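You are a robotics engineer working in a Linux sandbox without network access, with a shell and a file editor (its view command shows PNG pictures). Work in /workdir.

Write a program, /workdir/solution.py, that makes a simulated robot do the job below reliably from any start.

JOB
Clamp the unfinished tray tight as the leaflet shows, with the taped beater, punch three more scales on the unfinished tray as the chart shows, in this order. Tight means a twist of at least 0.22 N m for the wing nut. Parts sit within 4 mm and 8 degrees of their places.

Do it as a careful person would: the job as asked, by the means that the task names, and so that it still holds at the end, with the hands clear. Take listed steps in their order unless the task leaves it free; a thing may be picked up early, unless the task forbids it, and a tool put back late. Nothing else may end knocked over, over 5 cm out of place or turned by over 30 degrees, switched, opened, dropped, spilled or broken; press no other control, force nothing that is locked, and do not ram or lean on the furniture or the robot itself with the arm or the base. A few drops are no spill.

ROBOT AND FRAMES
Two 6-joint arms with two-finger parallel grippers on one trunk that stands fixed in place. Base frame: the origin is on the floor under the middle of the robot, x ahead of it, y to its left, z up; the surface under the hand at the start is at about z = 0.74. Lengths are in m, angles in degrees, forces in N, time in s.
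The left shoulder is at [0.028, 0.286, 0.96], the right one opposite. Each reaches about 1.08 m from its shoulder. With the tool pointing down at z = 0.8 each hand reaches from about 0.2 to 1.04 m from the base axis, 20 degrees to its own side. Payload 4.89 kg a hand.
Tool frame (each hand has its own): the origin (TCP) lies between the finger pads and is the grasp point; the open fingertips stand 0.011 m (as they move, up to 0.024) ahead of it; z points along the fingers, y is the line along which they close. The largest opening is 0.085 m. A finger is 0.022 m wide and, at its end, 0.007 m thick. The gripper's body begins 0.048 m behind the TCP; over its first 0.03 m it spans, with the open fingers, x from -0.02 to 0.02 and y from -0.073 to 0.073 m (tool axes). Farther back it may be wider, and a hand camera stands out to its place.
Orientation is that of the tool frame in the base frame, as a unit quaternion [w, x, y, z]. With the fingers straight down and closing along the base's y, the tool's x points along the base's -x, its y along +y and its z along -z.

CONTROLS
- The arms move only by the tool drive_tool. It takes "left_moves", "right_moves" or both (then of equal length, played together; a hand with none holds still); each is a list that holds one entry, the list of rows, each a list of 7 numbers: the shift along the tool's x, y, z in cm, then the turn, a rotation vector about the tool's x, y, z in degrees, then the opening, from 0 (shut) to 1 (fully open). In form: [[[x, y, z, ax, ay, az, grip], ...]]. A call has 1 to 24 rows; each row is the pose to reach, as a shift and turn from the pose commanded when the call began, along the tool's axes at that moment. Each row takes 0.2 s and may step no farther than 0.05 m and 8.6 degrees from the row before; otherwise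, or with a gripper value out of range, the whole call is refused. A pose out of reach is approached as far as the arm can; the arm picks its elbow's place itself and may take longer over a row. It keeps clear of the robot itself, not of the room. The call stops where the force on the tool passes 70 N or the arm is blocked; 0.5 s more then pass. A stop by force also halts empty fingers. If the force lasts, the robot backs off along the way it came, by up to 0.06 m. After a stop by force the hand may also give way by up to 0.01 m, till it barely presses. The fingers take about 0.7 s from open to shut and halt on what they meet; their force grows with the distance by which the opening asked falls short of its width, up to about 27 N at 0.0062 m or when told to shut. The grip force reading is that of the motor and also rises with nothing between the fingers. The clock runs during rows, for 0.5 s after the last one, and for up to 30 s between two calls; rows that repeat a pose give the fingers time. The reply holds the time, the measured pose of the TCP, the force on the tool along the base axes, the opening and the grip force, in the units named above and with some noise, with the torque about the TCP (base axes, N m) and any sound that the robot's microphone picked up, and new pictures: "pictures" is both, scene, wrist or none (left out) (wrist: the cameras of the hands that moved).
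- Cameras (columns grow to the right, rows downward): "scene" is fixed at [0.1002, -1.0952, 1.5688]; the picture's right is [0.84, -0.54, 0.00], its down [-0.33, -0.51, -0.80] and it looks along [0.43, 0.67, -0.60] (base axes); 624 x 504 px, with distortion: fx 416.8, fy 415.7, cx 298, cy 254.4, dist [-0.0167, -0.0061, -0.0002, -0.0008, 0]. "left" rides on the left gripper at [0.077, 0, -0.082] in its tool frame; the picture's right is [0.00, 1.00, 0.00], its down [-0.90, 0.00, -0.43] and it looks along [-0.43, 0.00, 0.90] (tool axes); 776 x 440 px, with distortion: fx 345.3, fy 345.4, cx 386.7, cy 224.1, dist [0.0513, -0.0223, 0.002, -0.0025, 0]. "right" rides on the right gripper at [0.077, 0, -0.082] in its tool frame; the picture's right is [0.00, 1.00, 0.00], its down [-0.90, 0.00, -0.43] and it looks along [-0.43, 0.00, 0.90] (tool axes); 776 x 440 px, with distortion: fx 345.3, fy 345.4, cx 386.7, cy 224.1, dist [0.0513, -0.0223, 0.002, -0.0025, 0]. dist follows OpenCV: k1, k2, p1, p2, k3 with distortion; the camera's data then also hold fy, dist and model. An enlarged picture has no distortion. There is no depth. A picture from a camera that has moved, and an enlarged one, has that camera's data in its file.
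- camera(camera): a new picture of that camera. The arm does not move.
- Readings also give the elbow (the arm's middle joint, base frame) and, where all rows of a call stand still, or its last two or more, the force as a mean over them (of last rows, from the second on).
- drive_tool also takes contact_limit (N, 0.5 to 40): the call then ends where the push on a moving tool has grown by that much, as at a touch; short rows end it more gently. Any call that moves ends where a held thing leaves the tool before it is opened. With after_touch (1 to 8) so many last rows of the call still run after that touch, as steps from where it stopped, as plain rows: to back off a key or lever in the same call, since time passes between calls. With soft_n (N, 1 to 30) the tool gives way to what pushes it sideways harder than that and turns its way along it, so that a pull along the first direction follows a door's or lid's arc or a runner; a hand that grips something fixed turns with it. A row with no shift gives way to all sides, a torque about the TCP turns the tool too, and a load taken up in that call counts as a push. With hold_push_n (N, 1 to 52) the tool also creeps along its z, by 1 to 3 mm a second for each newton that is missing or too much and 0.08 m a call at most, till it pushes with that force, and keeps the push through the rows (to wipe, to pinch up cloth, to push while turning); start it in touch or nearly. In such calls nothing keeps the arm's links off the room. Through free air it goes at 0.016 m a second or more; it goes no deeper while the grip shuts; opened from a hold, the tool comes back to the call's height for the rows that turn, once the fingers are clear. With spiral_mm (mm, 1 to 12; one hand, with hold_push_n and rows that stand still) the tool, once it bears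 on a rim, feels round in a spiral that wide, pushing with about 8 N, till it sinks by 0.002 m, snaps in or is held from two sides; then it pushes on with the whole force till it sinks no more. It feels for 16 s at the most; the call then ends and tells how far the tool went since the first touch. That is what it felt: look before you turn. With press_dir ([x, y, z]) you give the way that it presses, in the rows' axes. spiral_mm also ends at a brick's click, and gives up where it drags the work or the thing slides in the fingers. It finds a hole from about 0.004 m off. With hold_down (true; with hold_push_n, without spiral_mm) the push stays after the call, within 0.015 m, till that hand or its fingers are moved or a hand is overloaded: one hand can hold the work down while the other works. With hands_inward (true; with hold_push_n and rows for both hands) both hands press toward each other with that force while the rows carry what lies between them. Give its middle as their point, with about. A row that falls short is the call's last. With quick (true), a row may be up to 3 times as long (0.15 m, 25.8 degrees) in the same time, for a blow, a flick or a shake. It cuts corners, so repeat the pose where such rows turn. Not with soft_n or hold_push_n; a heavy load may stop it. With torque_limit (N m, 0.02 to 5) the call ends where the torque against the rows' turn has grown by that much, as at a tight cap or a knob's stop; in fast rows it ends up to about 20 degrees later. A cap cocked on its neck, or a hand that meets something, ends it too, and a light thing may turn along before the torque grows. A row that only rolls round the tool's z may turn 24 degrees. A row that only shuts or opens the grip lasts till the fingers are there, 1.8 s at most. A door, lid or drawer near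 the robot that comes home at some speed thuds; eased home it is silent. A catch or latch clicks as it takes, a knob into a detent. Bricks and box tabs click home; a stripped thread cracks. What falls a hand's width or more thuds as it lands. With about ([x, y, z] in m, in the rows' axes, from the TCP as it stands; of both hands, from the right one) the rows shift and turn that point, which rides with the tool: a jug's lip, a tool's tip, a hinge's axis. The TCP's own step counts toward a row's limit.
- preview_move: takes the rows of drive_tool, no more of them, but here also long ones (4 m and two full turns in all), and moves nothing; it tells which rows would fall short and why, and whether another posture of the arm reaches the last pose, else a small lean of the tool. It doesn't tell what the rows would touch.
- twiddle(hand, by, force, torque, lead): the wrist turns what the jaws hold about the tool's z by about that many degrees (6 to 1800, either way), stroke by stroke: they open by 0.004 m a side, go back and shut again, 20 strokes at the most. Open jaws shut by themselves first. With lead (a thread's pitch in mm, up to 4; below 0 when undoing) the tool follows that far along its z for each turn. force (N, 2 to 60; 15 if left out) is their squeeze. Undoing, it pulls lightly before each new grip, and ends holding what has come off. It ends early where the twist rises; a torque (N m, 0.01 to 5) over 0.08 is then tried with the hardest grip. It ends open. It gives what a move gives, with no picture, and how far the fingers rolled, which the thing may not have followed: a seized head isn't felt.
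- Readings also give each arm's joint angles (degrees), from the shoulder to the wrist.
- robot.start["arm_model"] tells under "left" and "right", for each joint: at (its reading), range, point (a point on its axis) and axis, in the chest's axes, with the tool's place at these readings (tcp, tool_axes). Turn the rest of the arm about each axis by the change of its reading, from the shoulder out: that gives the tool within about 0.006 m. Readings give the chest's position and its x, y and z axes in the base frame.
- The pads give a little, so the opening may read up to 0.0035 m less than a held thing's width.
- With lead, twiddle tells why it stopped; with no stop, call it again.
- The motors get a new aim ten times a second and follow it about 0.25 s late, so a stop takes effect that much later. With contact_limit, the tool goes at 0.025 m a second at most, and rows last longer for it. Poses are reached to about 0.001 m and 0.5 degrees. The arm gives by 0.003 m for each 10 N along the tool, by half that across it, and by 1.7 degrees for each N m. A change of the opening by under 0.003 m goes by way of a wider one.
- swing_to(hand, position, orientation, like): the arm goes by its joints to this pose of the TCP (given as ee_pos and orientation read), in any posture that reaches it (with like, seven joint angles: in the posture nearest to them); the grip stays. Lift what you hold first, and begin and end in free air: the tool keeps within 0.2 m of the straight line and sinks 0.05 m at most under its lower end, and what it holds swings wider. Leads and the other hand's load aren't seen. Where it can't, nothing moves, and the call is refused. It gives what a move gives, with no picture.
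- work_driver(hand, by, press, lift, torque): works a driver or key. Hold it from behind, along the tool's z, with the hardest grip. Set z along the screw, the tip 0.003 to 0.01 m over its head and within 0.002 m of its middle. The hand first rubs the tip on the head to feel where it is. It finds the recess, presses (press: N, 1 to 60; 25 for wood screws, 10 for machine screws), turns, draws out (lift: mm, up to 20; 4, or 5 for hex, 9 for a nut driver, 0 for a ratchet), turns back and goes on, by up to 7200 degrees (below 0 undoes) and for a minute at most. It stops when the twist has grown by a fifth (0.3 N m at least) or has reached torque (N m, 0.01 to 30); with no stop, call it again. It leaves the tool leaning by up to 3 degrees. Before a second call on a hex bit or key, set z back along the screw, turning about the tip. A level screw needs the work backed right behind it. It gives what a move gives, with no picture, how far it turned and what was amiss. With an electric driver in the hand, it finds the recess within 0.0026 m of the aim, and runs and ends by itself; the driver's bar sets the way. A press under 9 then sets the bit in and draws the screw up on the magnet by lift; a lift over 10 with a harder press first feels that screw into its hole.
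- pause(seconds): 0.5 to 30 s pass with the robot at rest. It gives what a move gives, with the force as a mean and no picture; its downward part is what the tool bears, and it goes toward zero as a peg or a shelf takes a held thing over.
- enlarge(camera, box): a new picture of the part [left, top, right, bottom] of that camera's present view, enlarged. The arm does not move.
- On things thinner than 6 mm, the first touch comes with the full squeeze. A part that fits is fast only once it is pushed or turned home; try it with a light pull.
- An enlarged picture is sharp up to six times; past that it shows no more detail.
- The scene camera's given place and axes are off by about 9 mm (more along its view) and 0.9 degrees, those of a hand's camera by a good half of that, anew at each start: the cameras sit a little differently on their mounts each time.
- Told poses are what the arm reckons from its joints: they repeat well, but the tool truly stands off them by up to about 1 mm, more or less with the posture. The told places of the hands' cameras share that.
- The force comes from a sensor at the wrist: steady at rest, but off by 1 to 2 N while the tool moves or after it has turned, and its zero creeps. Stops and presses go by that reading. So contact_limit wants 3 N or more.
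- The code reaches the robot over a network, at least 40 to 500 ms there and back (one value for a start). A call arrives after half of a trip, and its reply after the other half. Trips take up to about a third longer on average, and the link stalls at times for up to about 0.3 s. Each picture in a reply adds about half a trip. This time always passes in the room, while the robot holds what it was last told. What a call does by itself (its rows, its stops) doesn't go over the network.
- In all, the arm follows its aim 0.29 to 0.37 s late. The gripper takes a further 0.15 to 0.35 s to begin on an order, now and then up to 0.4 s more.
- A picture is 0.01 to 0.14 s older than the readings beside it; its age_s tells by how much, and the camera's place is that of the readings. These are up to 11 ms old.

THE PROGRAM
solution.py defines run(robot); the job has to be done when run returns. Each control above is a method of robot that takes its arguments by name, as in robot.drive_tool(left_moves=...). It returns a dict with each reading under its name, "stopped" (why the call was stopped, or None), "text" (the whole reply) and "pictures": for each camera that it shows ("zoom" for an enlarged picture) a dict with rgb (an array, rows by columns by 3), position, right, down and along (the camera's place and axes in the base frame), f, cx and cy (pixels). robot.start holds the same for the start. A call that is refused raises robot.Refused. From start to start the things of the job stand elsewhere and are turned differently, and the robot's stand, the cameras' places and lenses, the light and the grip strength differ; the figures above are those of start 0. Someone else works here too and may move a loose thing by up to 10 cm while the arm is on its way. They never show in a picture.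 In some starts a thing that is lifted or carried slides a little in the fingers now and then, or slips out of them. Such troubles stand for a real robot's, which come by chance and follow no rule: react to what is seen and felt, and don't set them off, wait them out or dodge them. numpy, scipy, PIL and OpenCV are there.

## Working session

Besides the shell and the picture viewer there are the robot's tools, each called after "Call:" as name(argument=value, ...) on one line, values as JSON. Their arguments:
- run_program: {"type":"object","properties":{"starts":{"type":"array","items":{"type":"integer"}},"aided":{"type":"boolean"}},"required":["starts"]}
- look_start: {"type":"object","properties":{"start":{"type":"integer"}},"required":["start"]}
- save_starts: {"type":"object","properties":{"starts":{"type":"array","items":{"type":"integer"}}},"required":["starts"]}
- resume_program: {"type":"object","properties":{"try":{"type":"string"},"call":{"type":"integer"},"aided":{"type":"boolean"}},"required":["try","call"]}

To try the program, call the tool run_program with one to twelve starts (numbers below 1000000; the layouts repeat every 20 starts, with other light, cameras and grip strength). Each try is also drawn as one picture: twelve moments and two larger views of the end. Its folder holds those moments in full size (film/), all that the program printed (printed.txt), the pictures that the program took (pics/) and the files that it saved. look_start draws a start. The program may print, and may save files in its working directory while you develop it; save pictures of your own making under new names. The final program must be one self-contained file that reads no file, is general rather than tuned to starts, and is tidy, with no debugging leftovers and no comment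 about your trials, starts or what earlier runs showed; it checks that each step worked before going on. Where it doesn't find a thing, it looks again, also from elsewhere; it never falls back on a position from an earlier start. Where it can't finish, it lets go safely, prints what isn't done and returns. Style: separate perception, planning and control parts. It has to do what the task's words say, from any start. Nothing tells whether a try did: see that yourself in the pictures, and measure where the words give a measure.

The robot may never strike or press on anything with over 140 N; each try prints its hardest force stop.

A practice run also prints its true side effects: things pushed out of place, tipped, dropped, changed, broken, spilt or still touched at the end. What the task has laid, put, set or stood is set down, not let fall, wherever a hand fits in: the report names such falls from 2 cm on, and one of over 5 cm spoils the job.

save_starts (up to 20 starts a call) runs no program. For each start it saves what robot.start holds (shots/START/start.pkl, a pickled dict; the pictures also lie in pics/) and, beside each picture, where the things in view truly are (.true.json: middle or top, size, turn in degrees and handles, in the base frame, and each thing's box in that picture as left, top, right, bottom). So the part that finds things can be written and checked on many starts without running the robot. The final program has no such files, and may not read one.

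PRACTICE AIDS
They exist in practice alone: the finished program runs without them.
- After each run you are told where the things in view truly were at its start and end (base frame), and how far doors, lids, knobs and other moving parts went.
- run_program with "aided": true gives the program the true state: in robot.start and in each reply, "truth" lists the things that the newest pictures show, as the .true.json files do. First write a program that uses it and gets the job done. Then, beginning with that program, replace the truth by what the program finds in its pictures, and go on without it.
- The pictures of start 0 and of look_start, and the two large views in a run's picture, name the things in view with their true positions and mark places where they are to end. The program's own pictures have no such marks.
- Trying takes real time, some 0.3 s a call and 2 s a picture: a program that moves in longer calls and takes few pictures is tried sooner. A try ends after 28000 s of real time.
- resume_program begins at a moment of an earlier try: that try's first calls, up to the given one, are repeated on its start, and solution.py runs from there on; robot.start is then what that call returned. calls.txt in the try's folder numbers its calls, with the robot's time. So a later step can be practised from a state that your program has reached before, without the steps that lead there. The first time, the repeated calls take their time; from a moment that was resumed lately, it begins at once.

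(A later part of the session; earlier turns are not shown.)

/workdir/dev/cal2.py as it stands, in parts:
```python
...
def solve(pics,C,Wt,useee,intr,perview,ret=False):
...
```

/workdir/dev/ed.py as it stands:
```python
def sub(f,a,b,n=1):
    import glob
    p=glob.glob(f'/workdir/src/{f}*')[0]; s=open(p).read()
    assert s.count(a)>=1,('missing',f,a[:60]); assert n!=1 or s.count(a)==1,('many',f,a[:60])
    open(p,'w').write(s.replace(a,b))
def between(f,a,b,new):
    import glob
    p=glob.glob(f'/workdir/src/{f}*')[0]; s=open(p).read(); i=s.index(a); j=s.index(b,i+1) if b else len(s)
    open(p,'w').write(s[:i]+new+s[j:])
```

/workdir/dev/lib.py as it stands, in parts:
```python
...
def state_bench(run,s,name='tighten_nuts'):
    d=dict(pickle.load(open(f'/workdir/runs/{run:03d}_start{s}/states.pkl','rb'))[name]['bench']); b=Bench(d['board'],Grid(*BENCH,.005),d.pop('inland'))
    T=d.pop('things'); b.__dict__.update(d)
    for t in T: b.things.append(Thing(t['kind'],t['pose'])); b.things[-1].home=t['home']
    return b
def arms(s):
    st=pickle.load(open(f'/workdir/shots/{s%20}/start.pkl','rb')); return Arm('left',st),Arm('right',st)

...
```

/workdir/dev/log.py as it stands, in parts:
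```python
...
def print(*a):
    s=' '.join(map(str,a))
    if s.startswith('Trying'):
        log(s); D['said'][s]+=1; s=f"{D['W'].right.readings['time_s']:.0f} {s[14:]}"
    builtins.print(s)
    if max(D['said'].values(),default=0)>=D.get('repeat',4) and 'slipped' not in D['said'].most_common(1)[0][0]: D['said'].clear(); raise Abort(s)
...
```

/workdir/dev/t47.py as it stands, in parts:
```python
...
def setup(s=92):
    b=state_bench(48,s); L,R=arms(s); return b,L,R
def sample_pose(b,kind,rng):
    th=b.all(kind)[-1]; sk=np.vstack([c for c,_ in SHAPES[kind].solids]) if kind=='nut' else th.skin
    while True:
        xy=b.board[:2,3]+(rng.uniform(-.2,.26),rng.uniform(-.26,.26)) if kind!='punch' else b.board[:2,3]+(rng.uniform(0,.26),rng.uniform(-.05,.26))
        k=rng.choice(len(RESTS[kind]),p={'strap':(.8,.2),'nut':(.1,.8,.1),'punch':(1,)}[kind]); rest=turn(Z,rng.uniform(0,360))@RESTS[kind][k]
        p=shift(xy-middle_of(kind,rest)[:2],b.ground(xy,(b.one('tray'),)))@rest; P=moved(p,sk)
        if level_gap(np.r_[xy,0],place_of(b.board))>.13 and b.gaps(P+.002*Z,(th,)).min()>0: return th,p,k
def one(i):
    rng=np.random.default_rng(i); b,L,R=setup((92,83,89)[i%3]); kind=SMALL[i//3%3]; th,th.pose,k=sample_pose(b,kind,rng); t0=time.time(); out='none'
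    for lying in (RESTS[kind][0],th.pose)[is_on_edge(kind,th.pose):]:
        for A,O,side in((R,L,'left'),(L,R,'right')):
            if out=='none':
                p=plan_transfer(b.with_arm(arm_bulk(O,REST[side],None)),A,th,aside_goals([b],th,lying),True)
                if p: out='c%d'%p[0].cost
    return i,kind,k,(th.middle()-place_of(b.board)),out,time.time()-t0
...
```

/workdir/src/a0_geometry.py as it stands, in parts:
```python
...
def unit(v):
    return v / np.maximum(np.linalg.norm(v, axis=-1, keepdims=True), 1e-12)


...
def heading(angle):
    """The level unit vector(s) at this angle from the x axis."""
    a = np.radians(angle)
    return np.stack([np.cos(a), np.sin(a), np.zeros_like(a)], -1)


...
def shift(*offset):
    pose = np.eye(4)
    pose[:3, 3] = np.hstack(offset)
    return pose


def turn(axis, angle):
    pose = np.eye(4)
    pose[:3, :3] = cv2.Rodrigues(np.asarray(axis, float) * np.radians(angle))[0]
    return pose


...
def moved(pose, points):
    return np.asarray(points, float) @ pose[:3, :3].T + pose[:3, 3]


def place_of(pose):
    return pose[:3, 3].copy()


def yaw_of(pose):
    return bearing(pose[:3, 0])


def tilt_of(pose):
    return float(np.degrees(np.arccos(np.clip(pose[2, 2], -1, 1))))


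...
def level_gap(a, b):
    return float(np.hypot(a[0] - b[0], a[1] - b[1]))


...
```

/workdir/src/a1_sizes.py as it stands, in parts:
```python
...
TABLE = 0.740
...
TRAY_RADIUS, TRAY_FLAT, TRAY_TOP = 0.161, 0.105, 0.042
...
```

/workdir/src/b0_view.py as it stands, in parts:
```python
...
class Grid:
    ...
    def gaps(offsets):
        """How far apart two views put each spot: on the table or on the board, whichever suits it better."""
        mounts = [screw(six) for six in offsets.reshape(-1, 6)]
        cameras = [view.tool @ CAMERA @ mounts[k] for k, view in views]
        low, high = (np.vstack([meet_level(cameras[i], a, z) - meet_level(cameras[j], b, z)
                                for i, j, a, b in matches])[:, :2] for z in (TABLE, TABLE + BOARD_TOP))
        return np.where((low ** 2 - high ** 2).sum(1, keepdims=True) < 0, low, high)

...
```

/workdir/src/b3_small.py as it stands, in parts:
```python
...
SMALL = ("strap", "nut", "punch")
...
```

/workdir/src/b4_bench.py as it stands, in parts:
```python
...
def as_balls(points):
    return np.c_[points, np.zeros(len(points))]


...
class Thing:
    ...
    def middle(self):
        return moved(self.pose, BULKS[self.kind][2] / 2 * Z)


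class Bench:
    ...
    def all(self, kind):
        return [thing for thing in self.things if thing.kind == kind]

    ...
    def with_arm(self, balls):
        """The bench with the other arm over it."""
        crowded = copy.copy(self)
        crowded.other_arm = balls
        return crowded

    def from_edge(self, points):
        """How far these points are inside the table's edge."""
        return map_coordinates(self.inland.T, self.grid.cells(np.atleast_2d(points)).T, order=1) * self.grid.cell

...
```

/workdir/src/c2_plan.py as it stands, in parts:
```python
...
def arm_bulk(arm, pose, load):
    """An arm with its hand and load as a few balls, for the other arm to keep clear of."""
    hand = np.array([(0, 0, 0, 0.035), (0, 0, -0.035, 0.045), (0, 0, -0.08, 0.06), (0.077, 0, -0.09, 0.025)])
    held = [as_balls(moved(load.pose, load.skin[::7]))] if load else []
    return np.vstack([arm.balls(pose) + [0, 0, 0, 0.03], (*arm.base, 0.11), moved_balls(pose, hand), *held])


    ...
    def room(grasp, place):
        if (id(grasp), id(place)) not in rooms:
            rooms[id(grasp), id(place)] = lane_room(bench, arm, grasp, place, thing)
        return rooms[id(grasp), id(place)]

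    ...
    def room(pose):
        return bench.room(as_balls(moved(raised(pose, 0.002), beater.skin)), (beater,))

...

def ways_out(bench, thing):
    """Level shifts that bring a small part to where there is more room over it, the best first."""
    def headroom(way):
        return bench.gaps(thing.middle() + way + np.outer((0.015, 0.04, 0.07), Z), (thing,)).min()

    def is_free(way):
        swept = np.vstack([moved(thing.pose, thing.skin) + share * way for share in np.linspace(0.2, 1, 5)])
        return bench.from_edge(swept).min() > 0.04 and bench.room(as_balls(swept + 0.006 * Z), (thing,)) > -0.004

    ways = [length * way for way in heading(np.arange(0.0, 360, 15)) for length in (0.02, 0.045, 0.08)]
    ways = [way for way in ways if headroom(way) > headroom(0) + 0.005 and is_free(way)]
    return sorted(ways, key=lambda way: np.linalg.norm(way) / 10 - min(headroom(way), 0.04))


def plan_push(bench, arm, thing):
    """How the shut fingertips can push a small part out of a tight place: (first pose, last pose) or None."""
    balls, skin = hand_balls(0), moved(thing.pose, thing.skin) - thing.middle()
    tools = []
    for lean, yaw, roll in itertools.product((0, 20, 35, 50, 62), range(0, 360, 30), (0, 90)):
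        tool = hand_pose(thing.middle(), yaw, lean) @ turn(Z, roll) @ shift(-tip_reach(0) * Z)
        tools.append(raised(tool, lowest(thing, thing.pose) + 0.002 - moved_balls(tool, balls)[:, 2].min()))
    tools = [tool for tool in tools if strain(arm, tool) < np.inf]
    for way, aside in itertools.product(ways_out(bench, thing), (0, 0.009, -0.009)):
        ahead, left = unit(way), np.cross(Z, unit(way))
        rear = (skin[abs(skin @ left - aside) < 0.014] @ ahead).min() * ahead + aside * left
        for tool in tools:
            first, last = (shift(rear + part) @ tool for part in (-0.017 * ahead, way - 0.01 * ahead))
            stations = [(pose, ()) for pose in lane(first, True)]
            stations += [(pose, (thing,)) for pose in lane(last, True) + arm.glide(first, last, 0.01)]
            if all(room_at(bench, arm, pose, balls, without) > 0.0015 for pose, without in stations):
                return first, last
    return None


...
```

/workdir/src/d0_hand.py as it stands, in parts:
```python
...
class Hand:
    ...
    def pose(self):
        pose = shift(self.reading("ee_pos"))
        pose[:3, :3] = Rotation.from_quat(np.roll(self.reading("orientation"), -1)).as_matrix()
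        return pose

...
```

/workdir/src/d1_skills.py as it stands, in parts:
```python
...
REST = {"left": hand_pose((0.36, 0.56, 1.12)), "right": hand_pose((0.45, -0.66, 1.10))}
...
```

```bash
cd /workdir; cat src/a1_sizes.py src/b4_bench.py; cat src/c0_kin.py | sed -n 1,88p; cat build.sh
```

```text
def box(x, y, z):
    """The corners of a box that spans the given ranges."""
    return np.array(list(itertools.product(x, y, z)), float)


def arc(radius, z, angles=np.linspace(-60, 60, 9)):
    return radius * heading(angles) + z * Z


def ring(radius, z, count=24):
    return arc(radius, z, np.arange(count) * 360.0 / count)


# ---- The hand -------------------------------------------------------------------------

FULL_OPENING = 0.085
CAMERA = shift(0.077, 0, -0.082) @ turn(Z, 90) @ turn(X, -25.52)


def tip_reach(opening):
    """How far the fingertips stand ahead of the TCP."""
    return np.sqrt(0.057 ** 2 - (opening / 2 - 0.006) ** 2) - 0.0327


def finger_solids(opening):
    """The corners of the pads, backings, knuckles and links in the tool's frame."""
    half, tip = opening / 2, tip_reach(opening)
    one = [box((-0.011, 0.011), (half, half + 0.008), (tip - 0.038, tip)),
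           box((-0.008, 0.008), (half + 0.008, half + 0.016), (tip - 0.040, tip - 0.007)),
           box((-0.015, 0.015), (half + 0.006, half + 0.028), (tip - 0.052, tip - 0.035)),
           np.vstack([box((-0.020, 0.020), (half + 0.002, half + 0.031), (tip - 0.051,)),
                      box((-0.020, 0.020), (0.007, 0.063 + 0.22 * half), (-0.090, -0.075))])]
    return one + [corners * [1, -1, 1] for corners in one]


# ---- The things: each has its own frame, with the origin in the middle of its foot -----

TABLE = 0.740
BOARD_HALF, BOARD_TOP = (0.109, 0.217), 0.030
STUD_Y, STUD_TOP, HEEL_Y, HEEL_TOP = 0.179, 0.1207, 0.205, 0.087
BLOCK_HALF, BLOCK_TOP, HOLE_FLOOR = 0.032, 0.045, 0.008
PAD_OUTER, PAD_INNER, PAD_TOP = 0.0915, 0.041, 0.014
TRAY_RADIUS, TRAY_FLAT, TRAY_TOP = 0.161, 0.105, 0.042
STRAP_HALF, STRAP_TOP = (0.033, 0.012), 0.012
NUT_SPAN, NUT_TOP = 0.046, 0.0265
BEATER_HALF, BEATER_TOP, BEATER_BALANCE = (0.179, 0.0235), 0.030, np.array([0.027, 0, 0.015])
PUNCH_LENGTH, SLEEVE_RADIUS = 0.096, 0.0066

SCALE_RADIUS, FIELD_BEARING = 0.0064, 25.4
ROW_RADII = 0.0754 + 0.0078 * np.arange(8)
ROW_SLOTS = (36, 40, 43, 47, 51, 55, 59, 62)
FIELD_SPANS = ((-5, 5), (-6, 5), (-7, 6), (-8, 7), (-8, 7), (-10, 7), (-10, 8), (-11, 8))


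def tray_height(radius):
    """The height of the tray's inner face over its foot."""
    return np.interp(radius, [TRAY_FLAT, 0.110, 0.115, 0.120, 0.125, 0.130, 0.1426, 0.148, 0.159],
                     [0.011, 0.0119, 0.0129, 0.0142, 0.0159, 0.0182, 0.0267, 0.0327, 0.042])


def on_tray(points):
    return np.c_[points[:, :2], tray_height(np.hypot(points[:, 0], points[:, 1]))]


def slot_pose(row, index):
    """A scale's place in the tray's frame, x toward the rim. The index falls clockwise."""
    angle = FIELD_BEARING + (index + row % 2 / 2) * 360.0 / ROW_SLOTS[row]
    return turn(Z, angle) @ shift(ROW_RADII[row], 0, tray_height(ROW_RADII[row]))


def scale_arc(slot, count=9, half_angle=75):
    return on_tray(moved(slot, SCALE_RADIUS * heading(np.linspace(-half_angle, half_angle, count))))


# ---- What is known of the bench -------------------------------------------------------

BULKS = {"pad": (PAD_OUTER, PAD_OUTER, PAD_TOP), "tray": (TRAY_RADIUS, TRAY_RADIUS, TRAY_TOP),
         "strap": (*STRAP_HALF, STRAP_TOP), "nut": (NUT_SPAN / 2, 0.0105, NUT_TOP),
         "beater": (*BEATER_HALF, BEATER_TOP), "punch": (SLEEVE_RADIUS, SLEEVE_RADIUS, PUNCH_LENGTH)}
CARD_HEIGHT, LEAFLET_SLOPE = 0.28, 0.35


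def lattice(spans, counts):
    return box(*[np.linspace(*span, count) for span, count in zip(spans, counts)])


def as_balls(points):
    return np.c_[points, np.zeros(len(points))]


def moved_balls(pose, balls):
    return np.c_[moved(pose, balls[:, :3]), balls[:, 3]]


def is_standing(kind, pose):
    return kind == "punch" and tilt_of(pose) < 18


def is_on_edge(kind, pose):
    return tilt_of(pose) > 150 if kind == "nut" else kind in ("strap", "beater") and abs(tilt_of(pose) - 90) < 20


def lies_loose(kind, pose):
    return kind in SMALL and not is_standing(kind, pose)


class Thing:
    """A loose thing: where it was at first, and where it was last seen."""

    def __init__(self, kind, pose):
        self.kind, self.home, self.pose = kind, pose, pose
        self.held = self.handled = self.lost = self.fallen = False
        self.failed_grasps = []
        half_x, half_y, height = BULKS[kind]
        if kind in ROUND:
            self.skin = lathe(*itertools.product(np.linspace(0.02, half_x, 8), (0, height)), count=40)
        else:
            self.skin = lattice(((-half_x, half_x), (-half_y, half_y), (0, height)), (15, 3, 5))

    def middle(self):
        return moved(self.pose, BULKS[self.kind][2] / 2 * Z)


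class Bench:
    """What is known of the bench: the table, the board with its fittings, the loose things, the wall."""

    def __init__(self, board, grid, top):
        self.board, self.grid = board, grid
        self.studs = [board @ shift(0, side * STUD_Y, STUD_TOP) for side in (1, -1)]
        self.block = None
        self.things = []
        self.other_arm = np.zeros((0, 4))
        self.inland = cv2.distanceTransform(np.pad(top, 1).astype(np.uint8), cv2.DIST_L2, 5)[1:-1, 1:-1]
        self.fronts = np.full(len(top), grid.xy[0, -1, 0])

    def all(self, kind):
        return [thing for thing in self.things if thing.kind == kind]

    def one(self, kind):
        return self.all(kind)[0]

    def after(self, changes):
        """The bench as it will be once these things are at other poses (None: in the hand)."""
        future = copy.copy(self)
        future.things = [thing for thing in self.things if thing not in changes]
        future.things += [Thing(thing.kind, pose) for thing, pose in changes.items() if pose is not None]
        return future

    def with_arm(self, balls):
        """The bench with the other arm over it."""
        crowded = copy.copy(self)
        crowded.other_arm = balls
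        return crowded

    def from_edge(self, points):
        """How far these points are inside the table's edge."""
        return map_coordinates(self.inland.T, self.grid.cells(np.atleast_2d(points)).T, order=1) * self.grid.cell

    def note_tall_things(self, hidden):
        """Behind the board, whatever hides the table and is not a known thing is a card or the wall."""
        points = self.grid.points(TABLE + 0.005).reshape(-1, 3)
        unknown = (self.gaps(points) > 0.03) & (points[:, 0] > self.board[0, 3] + 0.2)
        tall = cv2.morphologyEx((hidden & unknown.reshape(hidden.shape)).astype(np.uint8),
                                cv2.MORPH_OPEN, np.ones((5, 5)))
        on_table = self.inland.max(1) * self.grid.cell > 0.04
        fronts = np.where(tall > 0, self.grid.xy[..., 0], self.fronts[:, None]).min(1)
        wall = np.percentile(fronts[on_table], 60)
        self.fronts = minimum_filter1d(np.where(on_table, np.minimum(fronts, wall), wall), 9)

    def front(self, y):
        return np.interp(y, self.grid.xy[:, 0, 1], self.fronts)

    def blocks(self, without=()):
        """All that stands on the table: (pose, half length, half width, height, form)."""
        blocks = [(self.board, *BOARD_HALF, BOARD_TOP, "box")]
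        blocks += [(self.board @ turn(Z, angle) @ shift(0.102, 0, 0), 0.008, 0.008, BOARD_TOP + 0.016, "box")
                   for angle in (45, 135, 225, 315)]
        for side in (1, -1):
            blocks += [(self.board @ shift(0, side * STUD_Y, 0), 0.008, 0.008, STUD_TOP, "post"),
                       (self.board @ shift(0, side * HEEL_Y, 0), 0.019, 0.011, HEEL_TOP, "box")]
        if self.block is not None:
            blocks.append((self.block, BLOCK_HALF, BLOCK_HALF, BLOCK_TOP, "box"))
        return blocks + [(thing.pose, *BULKS[thing.kind], thing.kind)
                         for thing in self.things if not thing.held and thing not in without]

    def gaps(self, points, without=(), height_gain=1.0):
        """Each point's distance from the nearest thing on the table, below zero inside one."""
        least = np.full(len(points), np.inf)
        for pose, half_x, half_y, top, form in self.blocks(without):
            x, y, z = ((points - pose[:3, 3]) @ pose[:3, :3]).T
            sides, bottom = (abs(x) - half_x, abs(y) - half_y), 0.0
            if form in ("post", "pad", "tray"):
                radius = np.hypot(x, y)
                sides = radius - half_x, (PAD_INNER if form == "pad" else -1.0) - radius
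                if form == "tray":
                    top = tray_height(radius + 0.006)
                    bottom = tray_height(radius) - tray_height(0)
            beyond = np.array([*sides, np.maximum(z - top, bottom - z) * height_gain])
            outside = np.sqrt((np.maximum(beyond, 0) ** 2).sum(0))
            least = np.minimum(least, outside + np.minimum(beyond.max(0), 0))
        return least

    def room(self, balls, without=()):
        """The least room round these balls. Heights are sure, so room under a point counts fourfold."""
        (x, y, z), radii = balls[:, :3].T, balls[:, 3]
        gain = np.where(radii > 0, 1.0, 4.0)
        slope = LEAFLET_SLOPE * (abs(y - self.board[1, 3]) < 0.3)
        card = np.maximum(self.front(y) + slope * (z - TABLE) - x, z - TABLE - CARD_HEIGHT)
        arm = (cdist(balls[:, :3], self.other_arm[:, :3]) - self.other_arm[:, 3]).min(1, initial=np.inf)
        rooms = [(z - TABLE) * gain, card, self.fronts.max() - x, arm, self.gaps(balls[:, :3], without, gain)]
        return float((np.min(rooms, 0) - radii).min())

    def vacant(self, points, without=()):
        """Which of these points are over the table and in no known thing."""
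        flat = [thing for thing in self.things if thing.kind in ROUND or thing.lost]
        return ((points[:, 2] > self.ground(points[:, :2], without)) & (self.from_edge(points) > 0)
                & (self.gaps(points, (*flat, *without)) > 0) & (points[:, 0] < self.front(points[:, 1])))

    def over_tray(self, points):
        """Which of these points are in the tray or higher than its rim, so that it cannot hide them."""
        x, y, z = moved(inverse(self.one("tray").pose), points).T
        return (z > tray_height(np.hypot(x, y))) | self.one("tray").lost

    def sees(self, eye, point):
        """Whether nothing large stands between the eye and a place."""
        sight = point + np.outer(np.arange(0.025, 0.2, 0.004), unit(eye - point))
        slight = [thing for thing in self.things if thing.lost or thing.kind in SMALL]
        return self.gaps(sight, slight).min() > 0.004

    def ground(self, xy, without=()):
        """The height of what a thing would lie on at these places."""
        points = np.concatenate([xy, np.zeros_like(xy[..., :1])], -1)
        on_board = (abs(moved(inverse(self.board), points)[..., :2]) < BOARD_HALF).all(-1)
        heights = TABLE + BOARD_TOP * on_board
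        for thing in self.things:
            if thing.kind in ROUND and not thing.held and thing not in without:
                radius = np.linalg.norm(xy - thing.pose[:2, 3], axis=-1)
                inner, top = (0, tray_height(radius)) if thing.kind == "tray" else (PAD_INNER, PAD_TOP)
                covered = (radius >= inner) & (radius < BULKS[thing.kind][0])
                heights = np.maximum(heights, covered * (thing.pose[2, 3] + top))
        return heights


# ======================================================================================
# Planning
# ======================================================================================


class Arm:
    """The build of one arm: where its links are, and what its joints read, for a tool pose."""

    UPPER, FORE, SIDE_STEP, WRIST_STEP, WRIST_TO_TOOL = 0.425, 0.392, 0.134, 0.100, 0.242

    def __init__(self, side, start):
        model = start["arm_model"][side]
        self.sign = 1 if side == "right" else -1
        self.base = np.add(model["point"][0], start["chest position"])
        self.ranges = np.delete(np.array(model["range"]), 2, axis=0)

    def posture(self, pose):
        """Joint angles and links (end, end, radius), or None where the pose is out of reach."""
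        wrist = moved(pose, -self.WRIST_TO_TOOL * Z)
        if level_gap(wrist, self.base) < self.SIDE_STEP + 0.05:
            return None
        offset = np.degrees(np.arcsin(self.SIDE_STEP / level_gap(wrist, self.base)))
        swing = bearing(wrist - self.base) - self.sign * offset
        ahead, side = heading(swing), self.sign * heading(swing + 90)
        tool_x, tool_z = pose[:3, 0], pose[:3, 2]
        step = unit(np.cross(tool_z, self.sign * side))
        knuckle = wrist - self.WRIST_STEP * step
        cuff = knuckle - self.SIDE_STEP * side
        out, up = (cuff - self.base) @ ahead, cuff[2] - self.base[2]
        fold = (out ** 2 + up ** 2 - self.UPPER ** 2 - self.FORE ** 2) / (2 * self.UPPER * self.FORE)
        if abs(fold) >= 1:
            return None
        bend = np.arccos(fold)
        lift = np.arctan2(out, up) - np.arctan2(self.FORE * np.sin(bend), self.UPPER + self.FORE * fold)
        pitch = lift + bend + np.arctan2(step[2], step @ ahead)
        roll = self.sign * np.arctan2(step @ pose[:3, 1], -step @ tool_x)
        joints = np.r_[self.sign * swing, np.degrees([lift, bend, pitch, np.arccos(tool_z @ side), roll])]
        elbow = self.base + self.UPPER * (np.sin(lift) * ahead + np.cos(lift) * Z)
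        links = [(self.base + 0.138 * side, elbow + 0.138 * side, 0.062), (elbow, cuff, 0.045),
                 (cuff - 0.02 * side, knuckle, 0.048), (knuckle - 0.025 * step, wrist, 0.048),
                 (wrist - 0.025 * tool_z, wrist + 0.09 * tool_z, 0.045)]
        return joints, links

    def slack(self, pose):
        """How far the nearest joint is from its limit, or the wrist or elbow from lying straight."""
        posture = self.posture(pose)
        if posture is None:
            return -1.0
        joints = posture[0]
        limits = np.minimum(joints - self.ranges[:, 0], self.ranges[:, 1] - joints)
        return min(limits.min() - 6, joints[2] - 15, joints[4] - 18, 162 - joints[4])

    def balls(self, pose):
        """The arm's links as balls (x, y, z, radius)."""
        ends = np.array([[(*a, radius), (*b, radius)] for a, b, radius in self.posture(pose)[1]])
        return np.linspace(ends[:, 0], ends[:, 1], 6).reshape(-1, 4)

    def own_room(self, pose, balls):
        """The least room between these balls and the arm's own upper arm, its foot, and the deck under it."""
        a, b, radius = self.posture(pose)[1][0]
        spine = np.vstack([np.linspace(a, b, 10), np.linspace(self.base, self.base - 0.2 * Z, 5)])
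        to_arm = np.linalg.norm(balls[:, None, :3] - spine, axis=2).min(1) - radius - 0.015
        to_deck = (balls[:, :3] - self.base - (0.11, np.inf, -0.16)).max(1)
        return (np.minimum(to_arm, to_deck) - balls[:, 3]).min()

    def attitude(self, pose):
        """The tool's lean (two angles) and its yaw, counted so that the wrist never winds past its stop."""
        lean = unit(np.cross(-Z, pose[:3, 2])) * (180 - tilt_of(pose))
        yaw = yaw_of(turn(lean, -1) @ pose @ DOWN)
        posture = self.posture(pose)
        wound = 0.0 if posture is None else self.sign * (posture[0][0] - posture[0][5])
        return np.r_[moved(turn(Z, -yaw), lean)[:2], wound + wrap(yaw - wound)]

    def glide(self, start, goal, step=0.04, centre=0 * Z):
        """Poses from start to goal, eased in and out, with the tool's point centre on a straight line."""
        first, change = self.attitude(start), self.attitude(goal) - self.attitude(start)
        origin, line = moved(start, centre), moved(goal, centre) - moved(start, centre)
        swing = np.linalg.norm(change[:2]) + abs(change[2])
        length = np.linalg.norm(line) + np.radians(swing) * np.linalg.norm(centre)
        count = int(np.ceil(max(length / step, swing / min(7.5, 3 + 120 * step))))
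        poses = []
        for share in (np.arange(count) + 0.5) / count if count > 1 else ():
            lean_x, lean_y, yaw = first + share * change
            poses.append(shift(origin + share * line) @ turn(Z, yaw) @ turn([lean_x, lean_y, 0], 1)
                         @ DOWN @ shift(-centre))
        return poses + [goal]


#!/bin/bash
# build.sh [final | extra.py ...]
cd /workdir
if [ "$1" = final ]; then cat src/*.py > solution.py; else cat src/*.py dev/log.py "$@" > solution.py; fi
python -c "import ast;ast.parse(open('/workdir/solution.py').read())"; python -m pyflakes solution.py 2>/dev/null | grep -v redefinition; wc -l solution.py
```

```bash
cd /workdir/dev; python - <<'E'
import json,numpy as np
def meet(d,ns):
    A=np.zeros((3,3));b=np.zeros(3)
    for n in ns:
        j=json.load(open(f'/workdir/runs/{d}/pics/{n}_zoom.json')); a=np.array(j['along']);p=np.array(j['position']);M=np.eye(3)-np.outer(a,a);A+=M;b+=M@p
    return np.linalg.solve(A,b).round(3)
print(meet('055_start305',(362,364,366)))
for ns in ((123,125,127),(131,133,135),(150,152,154),(158,160,162),(165,167,169),(177,179,181),(185,187,189),(192,194,196)): print(ns,meet('055_start304',ns))
E
cat t48.py; cat t47.py; ls x*.py; cat ed.py
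```

```text
[0.577 0.087 0.771]
(123, 125, 127) [ 0.295 -0.079  0.77 ]
(131, 133, 135) [ 0.313 -0.148  0.746]
(150, 152, 154) [ 0.304 -0.146  0.854]
(158, 160, 162) [ 0.315 -0.18   0.752]
(165, 167, 169) [ 0.314 -0.161  0.747]
(177, 179, 181) [ 0.315 -0.161  0.838]
(185, 187, 189) [ 0.315 -0.179  0.75 ]
(192, 194, 196) [ 0.316 -0.177  0.747]
from t47 import *
def chain(i):
    rng=np.random.default_rng(i); b,L,R=setup((92,83,89)[i%3]); kind=SMALL[i//3%3]; th,th.pose,k=sample_pose(b,kind,rng); o=f'{i} {kind} {(th.middle()-place_of(b.board)).round(3)}'
    if kind=='punch': b.one('beater').held=True
    S=[(b.with_arm(arm_bulk(O,REST[side],None)),A) for A,O,side in((R,L,'left'),(L,R,'right'))]
    t0=time.time()
    p=plan_push(*S[0],th) or plan_push(*S[1],th); o+=f' {time.time()-t0:.0f}s'
    if not p: return o+f' NOPUSH ways {len(ways_out(b,th))}'
    d=place_of(p[1])-place_of(p[0]); d-=unit(d)*.007; th.pose=shift(d)@th.pose; th.pose=at_rest(b.after({b.one('tray'):None}),th,th.pose); o+=f' push {d[:2].round(3)} lean {180-tilt_of(p[0]):.0f}'
    return o+' ok'*any(plan_transfer(s,A,th,aside_goals([b],th,th.pose)[::3],True) for s,A in S)
with Pool(2) as P:
    for o in P.imap(chain,[r[0] for r in pickle.load(open('mc.pkl','rb')) if r[4]=='none']): print(o,flush=True)
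from lib import *
from multiprocessing import Pool
def setup(s=92):
    b=state_bench(48,s); L,R=arms(s); return b,L,R
def sample_pose(b,kind,rng):
    th=b.all(kind)[-1]; sk=np.vstack([c for c,_ in SHAPES[kind].solids]) if kind=='nut' else th.skin
    while True:
        xy=b.board[:2,3]+(rng.uniform(-.2,.26),rng.uniform(-.26,.26)) if kind!='punch' else b.board[:2,3]+(rng.uniform(0,.26),rng.uniform(-.05,.26))
        k=rng.choice(len(RESTS[kind]),p={'strap':(.8,.2),'nut':(.1,.8,.1),'punch':(1,)}[kind]); rest=turn(Z,rng.uniform(0,360))@RESTS[kind][k]
        p=shift(xy-middle_of(kind,rest)[:2],b.ground(xy,(b.one('tray'),)))@rest; P=moved(p,sk)
        if level_gap(np.r_[xy,0],place_of(b.board))>.13 and b.gaps(P+.002*Z,(th,)).min()>0: return th,p,k
def one(i):
    rng=np.random.default_rng(i); b,L,R=setup((92,83,89)[i%3]); kind=SMALL[i//3%3]; th,th.pose,k=sample_pose(b,kind,rng); t0=time.time(); out='none'
    for lying in (RESTS[kind][0],th.pose)[is_on_edge(kind,th.pose):]:
        for A,O,side in((R,L,'left'),(L,R,'right')):
            if out=='none':
                p=plan_transfer(b.with_arm(arm_bulk(O,REST[side],None)),A,th,aside_goals([b],th,lying),True)
                if p: out='c%d'%p[0].cost
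    return i,kind,k,(th.middle()-place_of(b.board)),out,time.time()-t0
if __name__=='__main__':
    with Pool(2) as P:
        R=[]; t0=time.time()
        for r in P.imap(one,range(400)):
            R.append(r)
            if time.time()-t0>500: break
    pickle.dump(R,open('mc.pkl','wb'))
    import collections
    for kind in SMALL: print(kind,collections.Counter(r[4] for r in R if r[1]==kind),np.mean([r[5] for r in R if r[1]==kind]))
    for r in R:
        if r[4]=='none': print(r[0],r[1],r[2],r[3].round(3),round(np.hypot(*r[3][:2]),3))
x1.py
x2.py
x3.py
x4.py
x5.py
x6.py
x7.py
x8.py
def sub(f,a,b,n=1):
    import glob
    p=glob.glob(f'/workdir/src/{f}*')[0]; s=open(p).read()
    assert s.count(a)>=1,('missing',f,a[:60]); assert n!=1 or s.count(a)==1,('many',f,a[:60])
    open(p,'w').write(s.replace(a,b))
def between(f,a,b,new):
    import glob
    p=glob.glob(f'/workdir/src/{f}*')[0]; s=open(p).read(); i=s.index(a); j=s.index(b,i+1) if b else len(s)
    open(p,'w').write(s[:i]+new+s[j:])
```

```bash
cd /workdir/dev; export OMP_NUM_THREADS=1; cat > t60.py <<'E'
from lib import *
import collections
st=pickle.load(open('/workdir/runs/048_start84/states.pkl','rb')); print(list(st))
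b=state_bench(48,84,'lay_tray'); L,R=arms(84)
print(place_of(b.board)); 
for t in b.things: print(t.kind,place_of(t.pose),yaw_of(t.pose))
th=max(b.all('strap'),key=lambda t:t.pose[1,3])
for y in (-.161,-.177):
    th.pose=shift(.315,y,TABLE)@turn(Z,126)
    S=[(b.with_arm(arm_bulk(O,REST[side],None)),A) for A,O,side in((R,L,'left'),(L,R,'right'))]
    print('ways',[w[:2].round(3) for w in ways_out(b,th)], b.from_edge(th.middle()), b.from_edge(moved(th.pose,th.skin)).min(), b.room(as_balls(moved(th.pose,th.skin)+.006*Z),(th,)))
    for s,A in S:
        t0=time.time(); p=plan_push(s,A,th); print(time.time()-t0, p and (place_of(p[0]),place_of(p[1]),tilt_of(p[0]),p[0][:3,2]))
E
python t60.py; cat log.py; cat x8.py
```

```text
['lay_tray', 'search164', 'search190', 'start_nuts', 'tighten_nuts', 'tools379', 'tools394', 'tools445', 'tools481', 'tools511']
[ 0.4546 -0.1799  0.74  ]
punch [ 0.6391 -0.0203  0.748 ] 0.1755286168264331
tray [ 0.4536 -0.1804  0.784 ] -91.43916204544833
pad [ 0.455  -0.1806  0.77  ] -0.026163484465655525
beater [0.4933 0.0966 0.74  ] 4.904023560413334
strap [ 0.6693 -0.41    0.74  ] 90.09388570171792
strap [ 0.4601 -0.5597  0.74  ] -44.595737531323216
nut [0.2688 0.0729 0.74  ] 95.64516354484955
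nut [ 0.4347 -0.4635  0.74  ] 100.53821877004087
ways [array([ 0.005, -0.019]), array([0.  , 0.08])] [0.075] 0.045894884 0.0015363456198883851
0.45206522941589355 (array([ 0.2896, -0.1038,  0.768 ]), array([ 0.2966, -0.1299,  0.768 ]), 145.0, array([ 0.4967, -0.2868, -0.8192]))
0.5095171928405762 (array([ 0.2896, -0.1038,  0.768 ]), array([ 0.2966, -0.1299,  0.768 ]), 145.0, array([ 0.4967, -0.2868, -0.8192]))
ways [] [0.075] 0.045894884 0.001529039396978779
0.16771292686462402 None
0.1723794937133789 None

# ================= DEV ONLY =================
import pickle, time, traceback
np.set_printoptions(precision=4,suppress=True,linewidth=200)
D=dict(n=0,views={},truth=[],log=[],W=None)
def log(*a,show=False):
    t=D['W'].right.readings['time_s'] if D['W'] else 0
    s=f'{t:6.1f} '+' '.join(str(x) for x in a); D['log'].append(s)
    if show: print(s)
def ps(T): return f'({T[0,3]*1000:.1f},{T[1,3]*1000:.1f},{T[2,3]*1000:.1f} y{yaw_of(T):.1f} t{tilt_of(T):.1f})'
def terr(th):
    c=[t for t in D['truth'] if th.kind in t['name']]
    if not c: return 'no truth'
    t=min(c,key=lambda t:np.linalg.norm(t['centre']-th.middle()))
    return f"err{((th.middle()-t['centre'])*1000).round(1)} yaw{wrap(yaw_of(th.pose)-t['yaw'],180 if th.kind in('nut','strap') else 360):.1f} tilt {tilt_of(th.pose):.1f}/{t['tilt']}"
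class Spy:
    def __init__(s,r): s.r=r; s.start=r.start; s.Refused=r.Refused
    def __getattr__(s,n):
        def f(**k):
            if D.get('over'): raise Abort('time')
            D['n']+=1; o=getattr(s.r,n)(**k)
            if o.get('time_s',0)>D.get('cap',2600): D['over']=1
            if n in('camera','enlarge'): D['truth']=o.get('truth') or []; D['pic']=list(o['pictures'].values())[0]
            ex=[l for l in o['text'].split('\n') if l.startswith('heard')]
            if o.get('stopped') or ex: log('   call',D['n'],[x for x in k if 'moves' not in x],(o['stopped'] or '')[:110],ex or '')
            return o
        return f
def patch(cls,name,after=None,before=None):
    f=getattr(cls,name)
    def g(*a,**k):
        if before: before(*a,**k)
        r=None
        try: r=f(*a,**k); return r
        except Trouble as e: r='!'+str(e); raise
        finally:
            if after: after(r,*a,**k)
    setattr(cls,name,g)
def keep(v,h,*a,**k):
    p=dict(D['pic']); p['rgb']=cv2.imencode('.png',np.asarray(p['rgb'],np.uint8))[1]
    D['views'][D['n']]=dict(pic=p,args=(h.reading('ee_pos'),h.width,h.mount,h.wood),side=h.side,truth=D['truth'],things=[(t.kind,t.pose) for t in D['W'].bench.things] if D['W'].bench else [])
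patch(Worker,'__init__',lambda r,w,*a:D.update(W=w))
patch(Hand,'view',keep)
patch(Worker,'survey',lambda r,w:log('survey',r,*[f'{t.kind}{"LOST" if t.lost else ps(t.pose)}' for t in w.bench.things],'fronts',(np.percentile(w.bench.fronts,[0,100])-w.bench.board[0,3]).round(3)))
patch(Worker,'measure_studs',lambda r,w:log('studs',r,*map(ps,w.bench.studs),ps(w.bench.board)))
patch(Worker,'confirm',lambda r,w,h,t:log(' confirm',D['n'],t.kind,f'{D.get("score",0):.2f}',ps(t.pose),terr(t),r or ''))
patch(Worker,'look_at_load',lambda r,w,h:log(' load',D['n'],h.load.kind,'slid',(1000*(h.hold-D['hold'])[:3,3]).round(1),f'{apart(h.hold,D["hold"])[1]:.1f}',terr(h.load)),lambda w,h:D.update(hold=h.hold))
patch(Worker,'seize',lambda r,w,h,t,g:log('take',D['n'],t.kind,ps(h.pose),'w',h.width,'cost',g.cost,r or ''))
patch(Worker,'put',lambda r,w,h,g,*a:log('put',D['n'],ps(g),r or ''))
patch(Worker,'search',lambda r,w,h,t:log('search',D['n'],t.kind,ps(t.pose),terr(t),r or ''))
patch(Hand,'touch',lambda r,h,g,*a,**k:log('  touch',r,'left',(1000*(h.pose-g)[:3,3]).round(1),'F',h.reading('ft_force')))
patch(Clamping,'reach_nut',lambda r,c,n,*a:log(' nut',D['n'],r,terr(n)))
patch(Clamping,'run_down',lambda r,c,n,s:log('run_down',D['n'],r,f'{(n.pose[2,3]-s[2,3])*1000:.1f}'))
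patch(Clamping,'tighten',lambda r,c,n,s,m:log('tighten',D['n'],r,m,'|',*D.pop('tq',[])))
def _dr(r,h,ch,*a,**k):
    if h.opening==.028 and len(ch)>2: D.setdefault('tq',[]).append(f"{yaw_of(h.pose):.0f}:{h.reading('ft_torque')[2]:.2f}")
    elif k.get('torque_limit'): log('  roll',f'{yaw_of(h.pose):.1f}','w',h.width,'F',h.reading('ft_force'),'T',h.reading('ft_torque'))
patch(Hand,'drive',_dr)
_refit=recheck
def recheck(*a,**k):
    r=_refit(*a,**k); D['score']=r[0]; return r
_run=run
def run(robot):
    t0=time.process_time()
    try: (globals().get('experiment') or _run)(Spy(robot))
    except Abort: log('ABORT',show=True)
    except Exception as e: log('EXC',traceback.format_exc()); print('EXC',traceback.extract_tb(e.__traceback__)[-1].name,repr(e)[:150])
    log('end calls',D['n'],f'cpu {time.process_time()-t0:.0f}',show=True)
    open('log.txt','w').write('\n'.join(D['log'])+'\n'); pickle.dump(D['views'],open('views.pkl','wb')); pickle.dump(D['states'],open('states.pkl','wb'))
patch(Worker,'inspect',lambda r,w,h,t,g:log(' inspect',D['n'],t.kind,f'{D.get("score",0):.2f}','LOST' if t.lost else ps(t.pose),terr(t),r or ''))
_examine=examine
def examine(*a,**k):
    r=_examine(*a,**k); D['score']=r[0]; return r
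import builtins,collections
D['said']=collections.Counter(); D['states']={}
class Abort(BaseException): pass
def print(*a):
    s=' '.join(map(str,a))
    if s.startswith('Trying'):
        log(s); D['said'][s]+=1; s=f"{D['W'].right.readings['time_s']:.0f} {s[14:]}"
    builtins.print(s)
    if max(D['said'].values(),default=0)>=D.get('repeat',4) and 'slipped' not in D['said'].most_common(1)[0][0]: D['said'].clear(); raise Abort(s)
def checkpoint(name):
    w=D['W']; b=dict(w.bench.__dict__); b['things']=[dict(kind=t.kind,home=t.home,pose=t.pose,held=t.held,lost=t.lost) for t in w.bench.things]; b.pop('grid'); b['inland']=b['inland']>0
    D['states'][name]=dict(n=D['n'],bench=b,hands={h.side:dict(opening=h.opening,mount=h.mount,wood=h.wood,hold=h.hold,held_width=h.held_width,load=h.load and h.load.kind) for h in(w.left,w.right)})
    log('== checkpoint',name,D['n'])
for _n in('lay_tray','start_nuts','tighten_nuts'): patch(Clamping,_n,lambda r,c,_n=_n:checkpoint(_n))
_cand=candidates
def candidates(b,t,v,r):
    F=_cand(b,t,v,r)
    if t.kind in SMALL: log(' cands',D['n'],*[f'{s:.2f}{ps(p)}' for s,p in F[:3]]); checkpoint('search%d'%D['n'])
    return F
_lp=locate_punch
def locate_punch(pose,view,slot):
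    r=_lp(pose,view,slot); t=Thing('punch',r[1]); L=D['W'].left
    D['views'][D['n']]['extra']=dict(holder=L.pose,width=L.width,slot=slot)
    log(' punch',D['n'],f'{r[0]:.2f}','off',(1000*(inverse(slot)@r[1])[:3,3]).round(1),'moved',(1000*(r[1]-pose)[:3,3]@slot[:3,:3]).round(1),'tie',(1000*(view.pose-view.tool@CAMERA@D['W'].right.mount)[:2,3]).round(1),terr(t),'F',L.reading('ft_force'))
    return r
_cw=cut_width
def cut_width(v,s):
    r=_cw(v,s); log(' cut',D['n'],f'{r*1000:.2f}'); D['views'][D['n']].setdefault('extra',dict(cut=s)); return r
patch(Punching,'strike',lambda r,p,s:log('strike',D['n'],r or ''))
patch(Punching,'take_tools',lambda r,p:checkpoint('tools%d'%D['n']))
_rs=read_spin
def read_spin(p,v):
    r=_rs(p,v); log(' spin',D['n'],r); D['views'][D['n']]['extra']=dict(spin=r); return r
def restore(robot,run,name):
    s=int(run.split('start')[1]); st=pickle.load(open(f'/workdir/shots/{s%20}/start.pkl','rb')); now=robot.pause(seconds=.5)
    robot.start={**st,**{k:v for k,v in now.items() if k!='pictures'}}
    w=Worker(robot); S=pickle.load(open(f'/workdir/runs/{run}/states.pkl','rb'))[name]; d=dict(S['bench'])
    b=Bench(d['board'],Grid(*BENCH,.005),d.pop('inland')); T=d.pop('things'); b.__dict__.update(d); w.bench=b
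    for t in T: b.things.append(Thing(t['kind'],t['pose'])); b.things[-1].__dict__.update(t,handled=True)
    for h in(w.left,w.right): h.__dict__.update(S['hands'][h.side]); h.load=h.load and b.one(h.load)
    return w
def experiment(robot):
    w=restore(robot,'053_start138','tools439'); P=Punching(w); D['cap']=2300; D['repeat']=9
    P.level_hold=inverse(pinch_pose(BEATER_TOP/2*Z-.02*X,Y,0,.047,.0025))
    for k,(dx,lean) in enumerate(SPOTS):
        ideal=P.tray.pose@slot_pose(3,-9-.6*k); slot=ideal@shift(dx/1000,0,0)@turn(Y,lean); out=[]
        def step():
            P.take_tools(); w.travel(P.left,raised(slot,.04)@inverse(P.left.hold)); w.look_at_load(P.left); w.travel(P.right,lookout(slot))
            while len(out)<3 and not (out and out[-1][-1]>.6):
                P.renew_grip(slot); P.stand_punch(slot); off=1000*(inverse(ideal)@P.punch.pose)[0,3]
                z=[t for t in D['truth'] if 'punch' in t['name']][0]['centre'][2]; zl=P.left.pose[2,3]+P.left.reading('ft_force')[2]*.0002
                P.strike(slot); P.left.move(slot@shift(0,0,.03)@inverse(P.left.hold),step=.015); v=P.left.view(place_of(slot),.014); tie_to_tray(v,P.tray.pose)
                out.append((round(float(off),1),float(z),round(float(zl),4),round(1000*cut_width(v,slot),2)))
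            return True
        w.persist(step,recover=P.put_tools_down); log(dx,lean,out,show=True)
SPOTS=[(1.5,0),(-1.5,0),(0,0),(3,0),(-3,0),(1.5,-4)]
```

```bash
cd /workdir; cp -r src src_055; grep -n "lies_loose" src/*.py; cd dev; export OMP_NUM_THREADS=1; python - <<'E'
from ed import *
between('c2','def ways_out','def plan_push','''def ways_out(bench, thing):
    """Level shifts that bring a small part out from under the tray and away from all else, the best first."""
    def openness(way):
        over = thing.middle() + way + np.outer((0.015, 0.04, 0.07), Z)
        return min(bench.gaps(over, (thing, tray)).min(), level_gap(over[0], place_of(tray.pose)) - TRAY_RADIUS)

    def is_free(way):
        steps = np.outer(np.linspace(0.1, 1, 10), way)
        swept = np.vstack([moved(thing.pose, thing.skin) + step + 0.006 * Z for step in steps])
        return bench.from_edge(thing.middle() + steps).min() > 0.05 and bench.room(as_balls(swept), (thing,)) > -0.004

    tray = bench.one("tray")
    ways = [length * way for way in heading(np.arange(0.0, 360, 10)) for length in (0.02, 0.045, 0.08, 0.12)]
    ways = [way for way in ways if openness(way) > openness(0) + 0.005 and is_free(way)]
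    return sorted(ways, key=lambda way: np.linalg.norm(way) / 8 - min(openness(way), 0.04))


''')
sub('c2','range(0, 360, 30), (0, 90)):','range(0, 360, 30), (0, 90, -90)):')
E
python t60.py | tail -7; cat > t61.py <<'E'
from t47 import *
def chain(i):
    rng=np.random.default_rng(i); b,L,R=setup((92,83,89)[i%3]); kind=SMALL[i//3%3]; th,th.pose,k=sample_pose(b,kind,rng); o=f'{i} {kind} {(th.middle()-place_of(b.board)).round(3)}'
    if kind=='punch': b.one('beater').held=True
    S=[(b.with_arm(arm_bulk(O,REST[side],None)),A) for A,O,side in((R,L,'left'),(L,R,'right'))]
    t0=time.time()
    p=plan_push(*S[0],th) or plan_push(*S[1],th); o+=f' {time.time()-t0:.0f}s'
    if not p: return o+f' NOPUSH ways {len(ways_out(b,th))}'
    d=place_of(p[1])-place_of(p[0]); d-=unit(d)*.007; th.pose=shift(d)@th.pose; o+=f' push {d[:2].round(3)} lean {180-tilt_of(p[0]):.0f} r {level_gap(th.middle(),place_of(b.board)):.3f}'
    return o
with Pool(2) as P:
    for o in P.imap(chain,[r[0] for r in pickle.load(open('mc.pkl','rb')) if r[4]=='none']): print(o,flush=True)
E
timeout 150 python t61.py
```

```text
src/b4_bench.py:29:def lies_loose(kind, pose):
src/b5_read.py:128:    if lies_loose(kind, pose):
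src/c2_plan.py:164:    for pose in lane(place @ grasp.pose, place is thing.pose and lies_loose(thing.kind, place)):
src/d1_skills.py:146:        planned, straight = thing.pose @ grasp.pose, lies_loose(thing.kind, thing.pose)
src/d1_skills.py:179:        if lies_loose(thing.kind, thing.pose) and tilt_of(hand.pose) < 175:
src/d1_skills.py:218:        if thing.kind == "tray" or (lies_loose(thing.kind, goal) and not hand.looks_down):
nut [ 0.4347 -0.4635  0.74  ] 100.53821877004087
ways [array([-0.021,  0.118]), array([0.  , 0.12]), array([-0.021, -0.118]), array([-0.014,  0.079]), array([-0.022,  0.039]), array([0.  , 0.08]), array([-0.015,  0.042]), array([-0.02 ,  0.003]), array([-0.02,  0.  ]), array([-0.019,  0.007]), array([-0.023, -0.039]), array([-0.02 , -0.003]), array([-0.  , -0.12]), array([-0.017,  0.01 ]), array([-0.019, -0.007]), array([-0.015,  0.013]), array([-0.008,  0.044]), array([-0.017, -0.01 ]), array([-0.014, -0.079]), array([-0.013,  0.015]), array([-0.015, -0.013]), array([-0.01 ,  0.017]), array([-0.015, -0.042]), array([-0.013, -0.015]), array([-0.007,  0.019]), array([0.   , 0.045]), array([-0.01 , -0.017]), array([-0.003,  0.02 ]), array([-0.007, -0.019]), array([-0.008, -0.044]), array([-0.  , -0.08])] [0.075] 0.045894884 0.0015363456198883851
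17.13333010673523 (array([ 0.3164, -0.104 ,  0.7645]), array([ 0.2904, -0.149 ,  0.7645]), 118.00000000000001, array([ 0.4415, -0.7647, -0.4695]))
40.82642579078674 (array([ 0.3102, -0.1084,  0.768 ]), array([ 0.2924, -0.1572,  0.768 ]), 145.0, array([ 0.4967, -0.2868, -0.8192]))
ways [array([-0.021,  0.118]), array([-0.021, -0.118]), array([0.  , 0.12]), array([-0.  , -0.12]), array([-0.014,  0.079]), array([-0.022,  0.039]), array([-0.014, -0.079]), array([-0.023, -0.039]), array([-0.02,  0.  ]), array([-0.02 ,  0.003]), array([-0.02 , -0.003]), array([-0.019,  0.007]), array([-0.015,  0.042]), array([-0.019, -0.007]), array([-0.017,  0.01 ]), array([-0.017, -0.01 ]), array([-0.015, -0.042]), array([-0.015,  0.013]), array([0.  , 0.08]), array([-0.015, -0.013]), array([-0.013,  0.015]), array([-0.013, -0.015]), array([-0.008,  0.044]), array([-0.  , -0.08]), array([-0.01 ,  0.017]), array([-0.01 , -0.017]), array([-0.008, -0.044]), array([-0.007,  0.019]), array([-0.007, -0.019]), array([-0.003,  0.02 ]), array([0.   , 0.045]), array([-0.   , -0.045])] [0.075] 0.045894884 0.001529039396978779
42.82072377204895 None
61.0809805393219 None
2 strap [0.076 0.119 0.036] 17s NOPUSH ways 4
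12 nut [-0.039 -0.14   0.038] 1s NOPUSH ways 0
15 punch [0.171 0.2   0.007] 103s NOPUSH ways 40
16 punch [0.153 0.075 0.007] 67s push [-0.003  0.02 ] lean 35 r 0.177
22 nut [-0.031 -0.156  0.043] 15s NOPUSH ways 5
```

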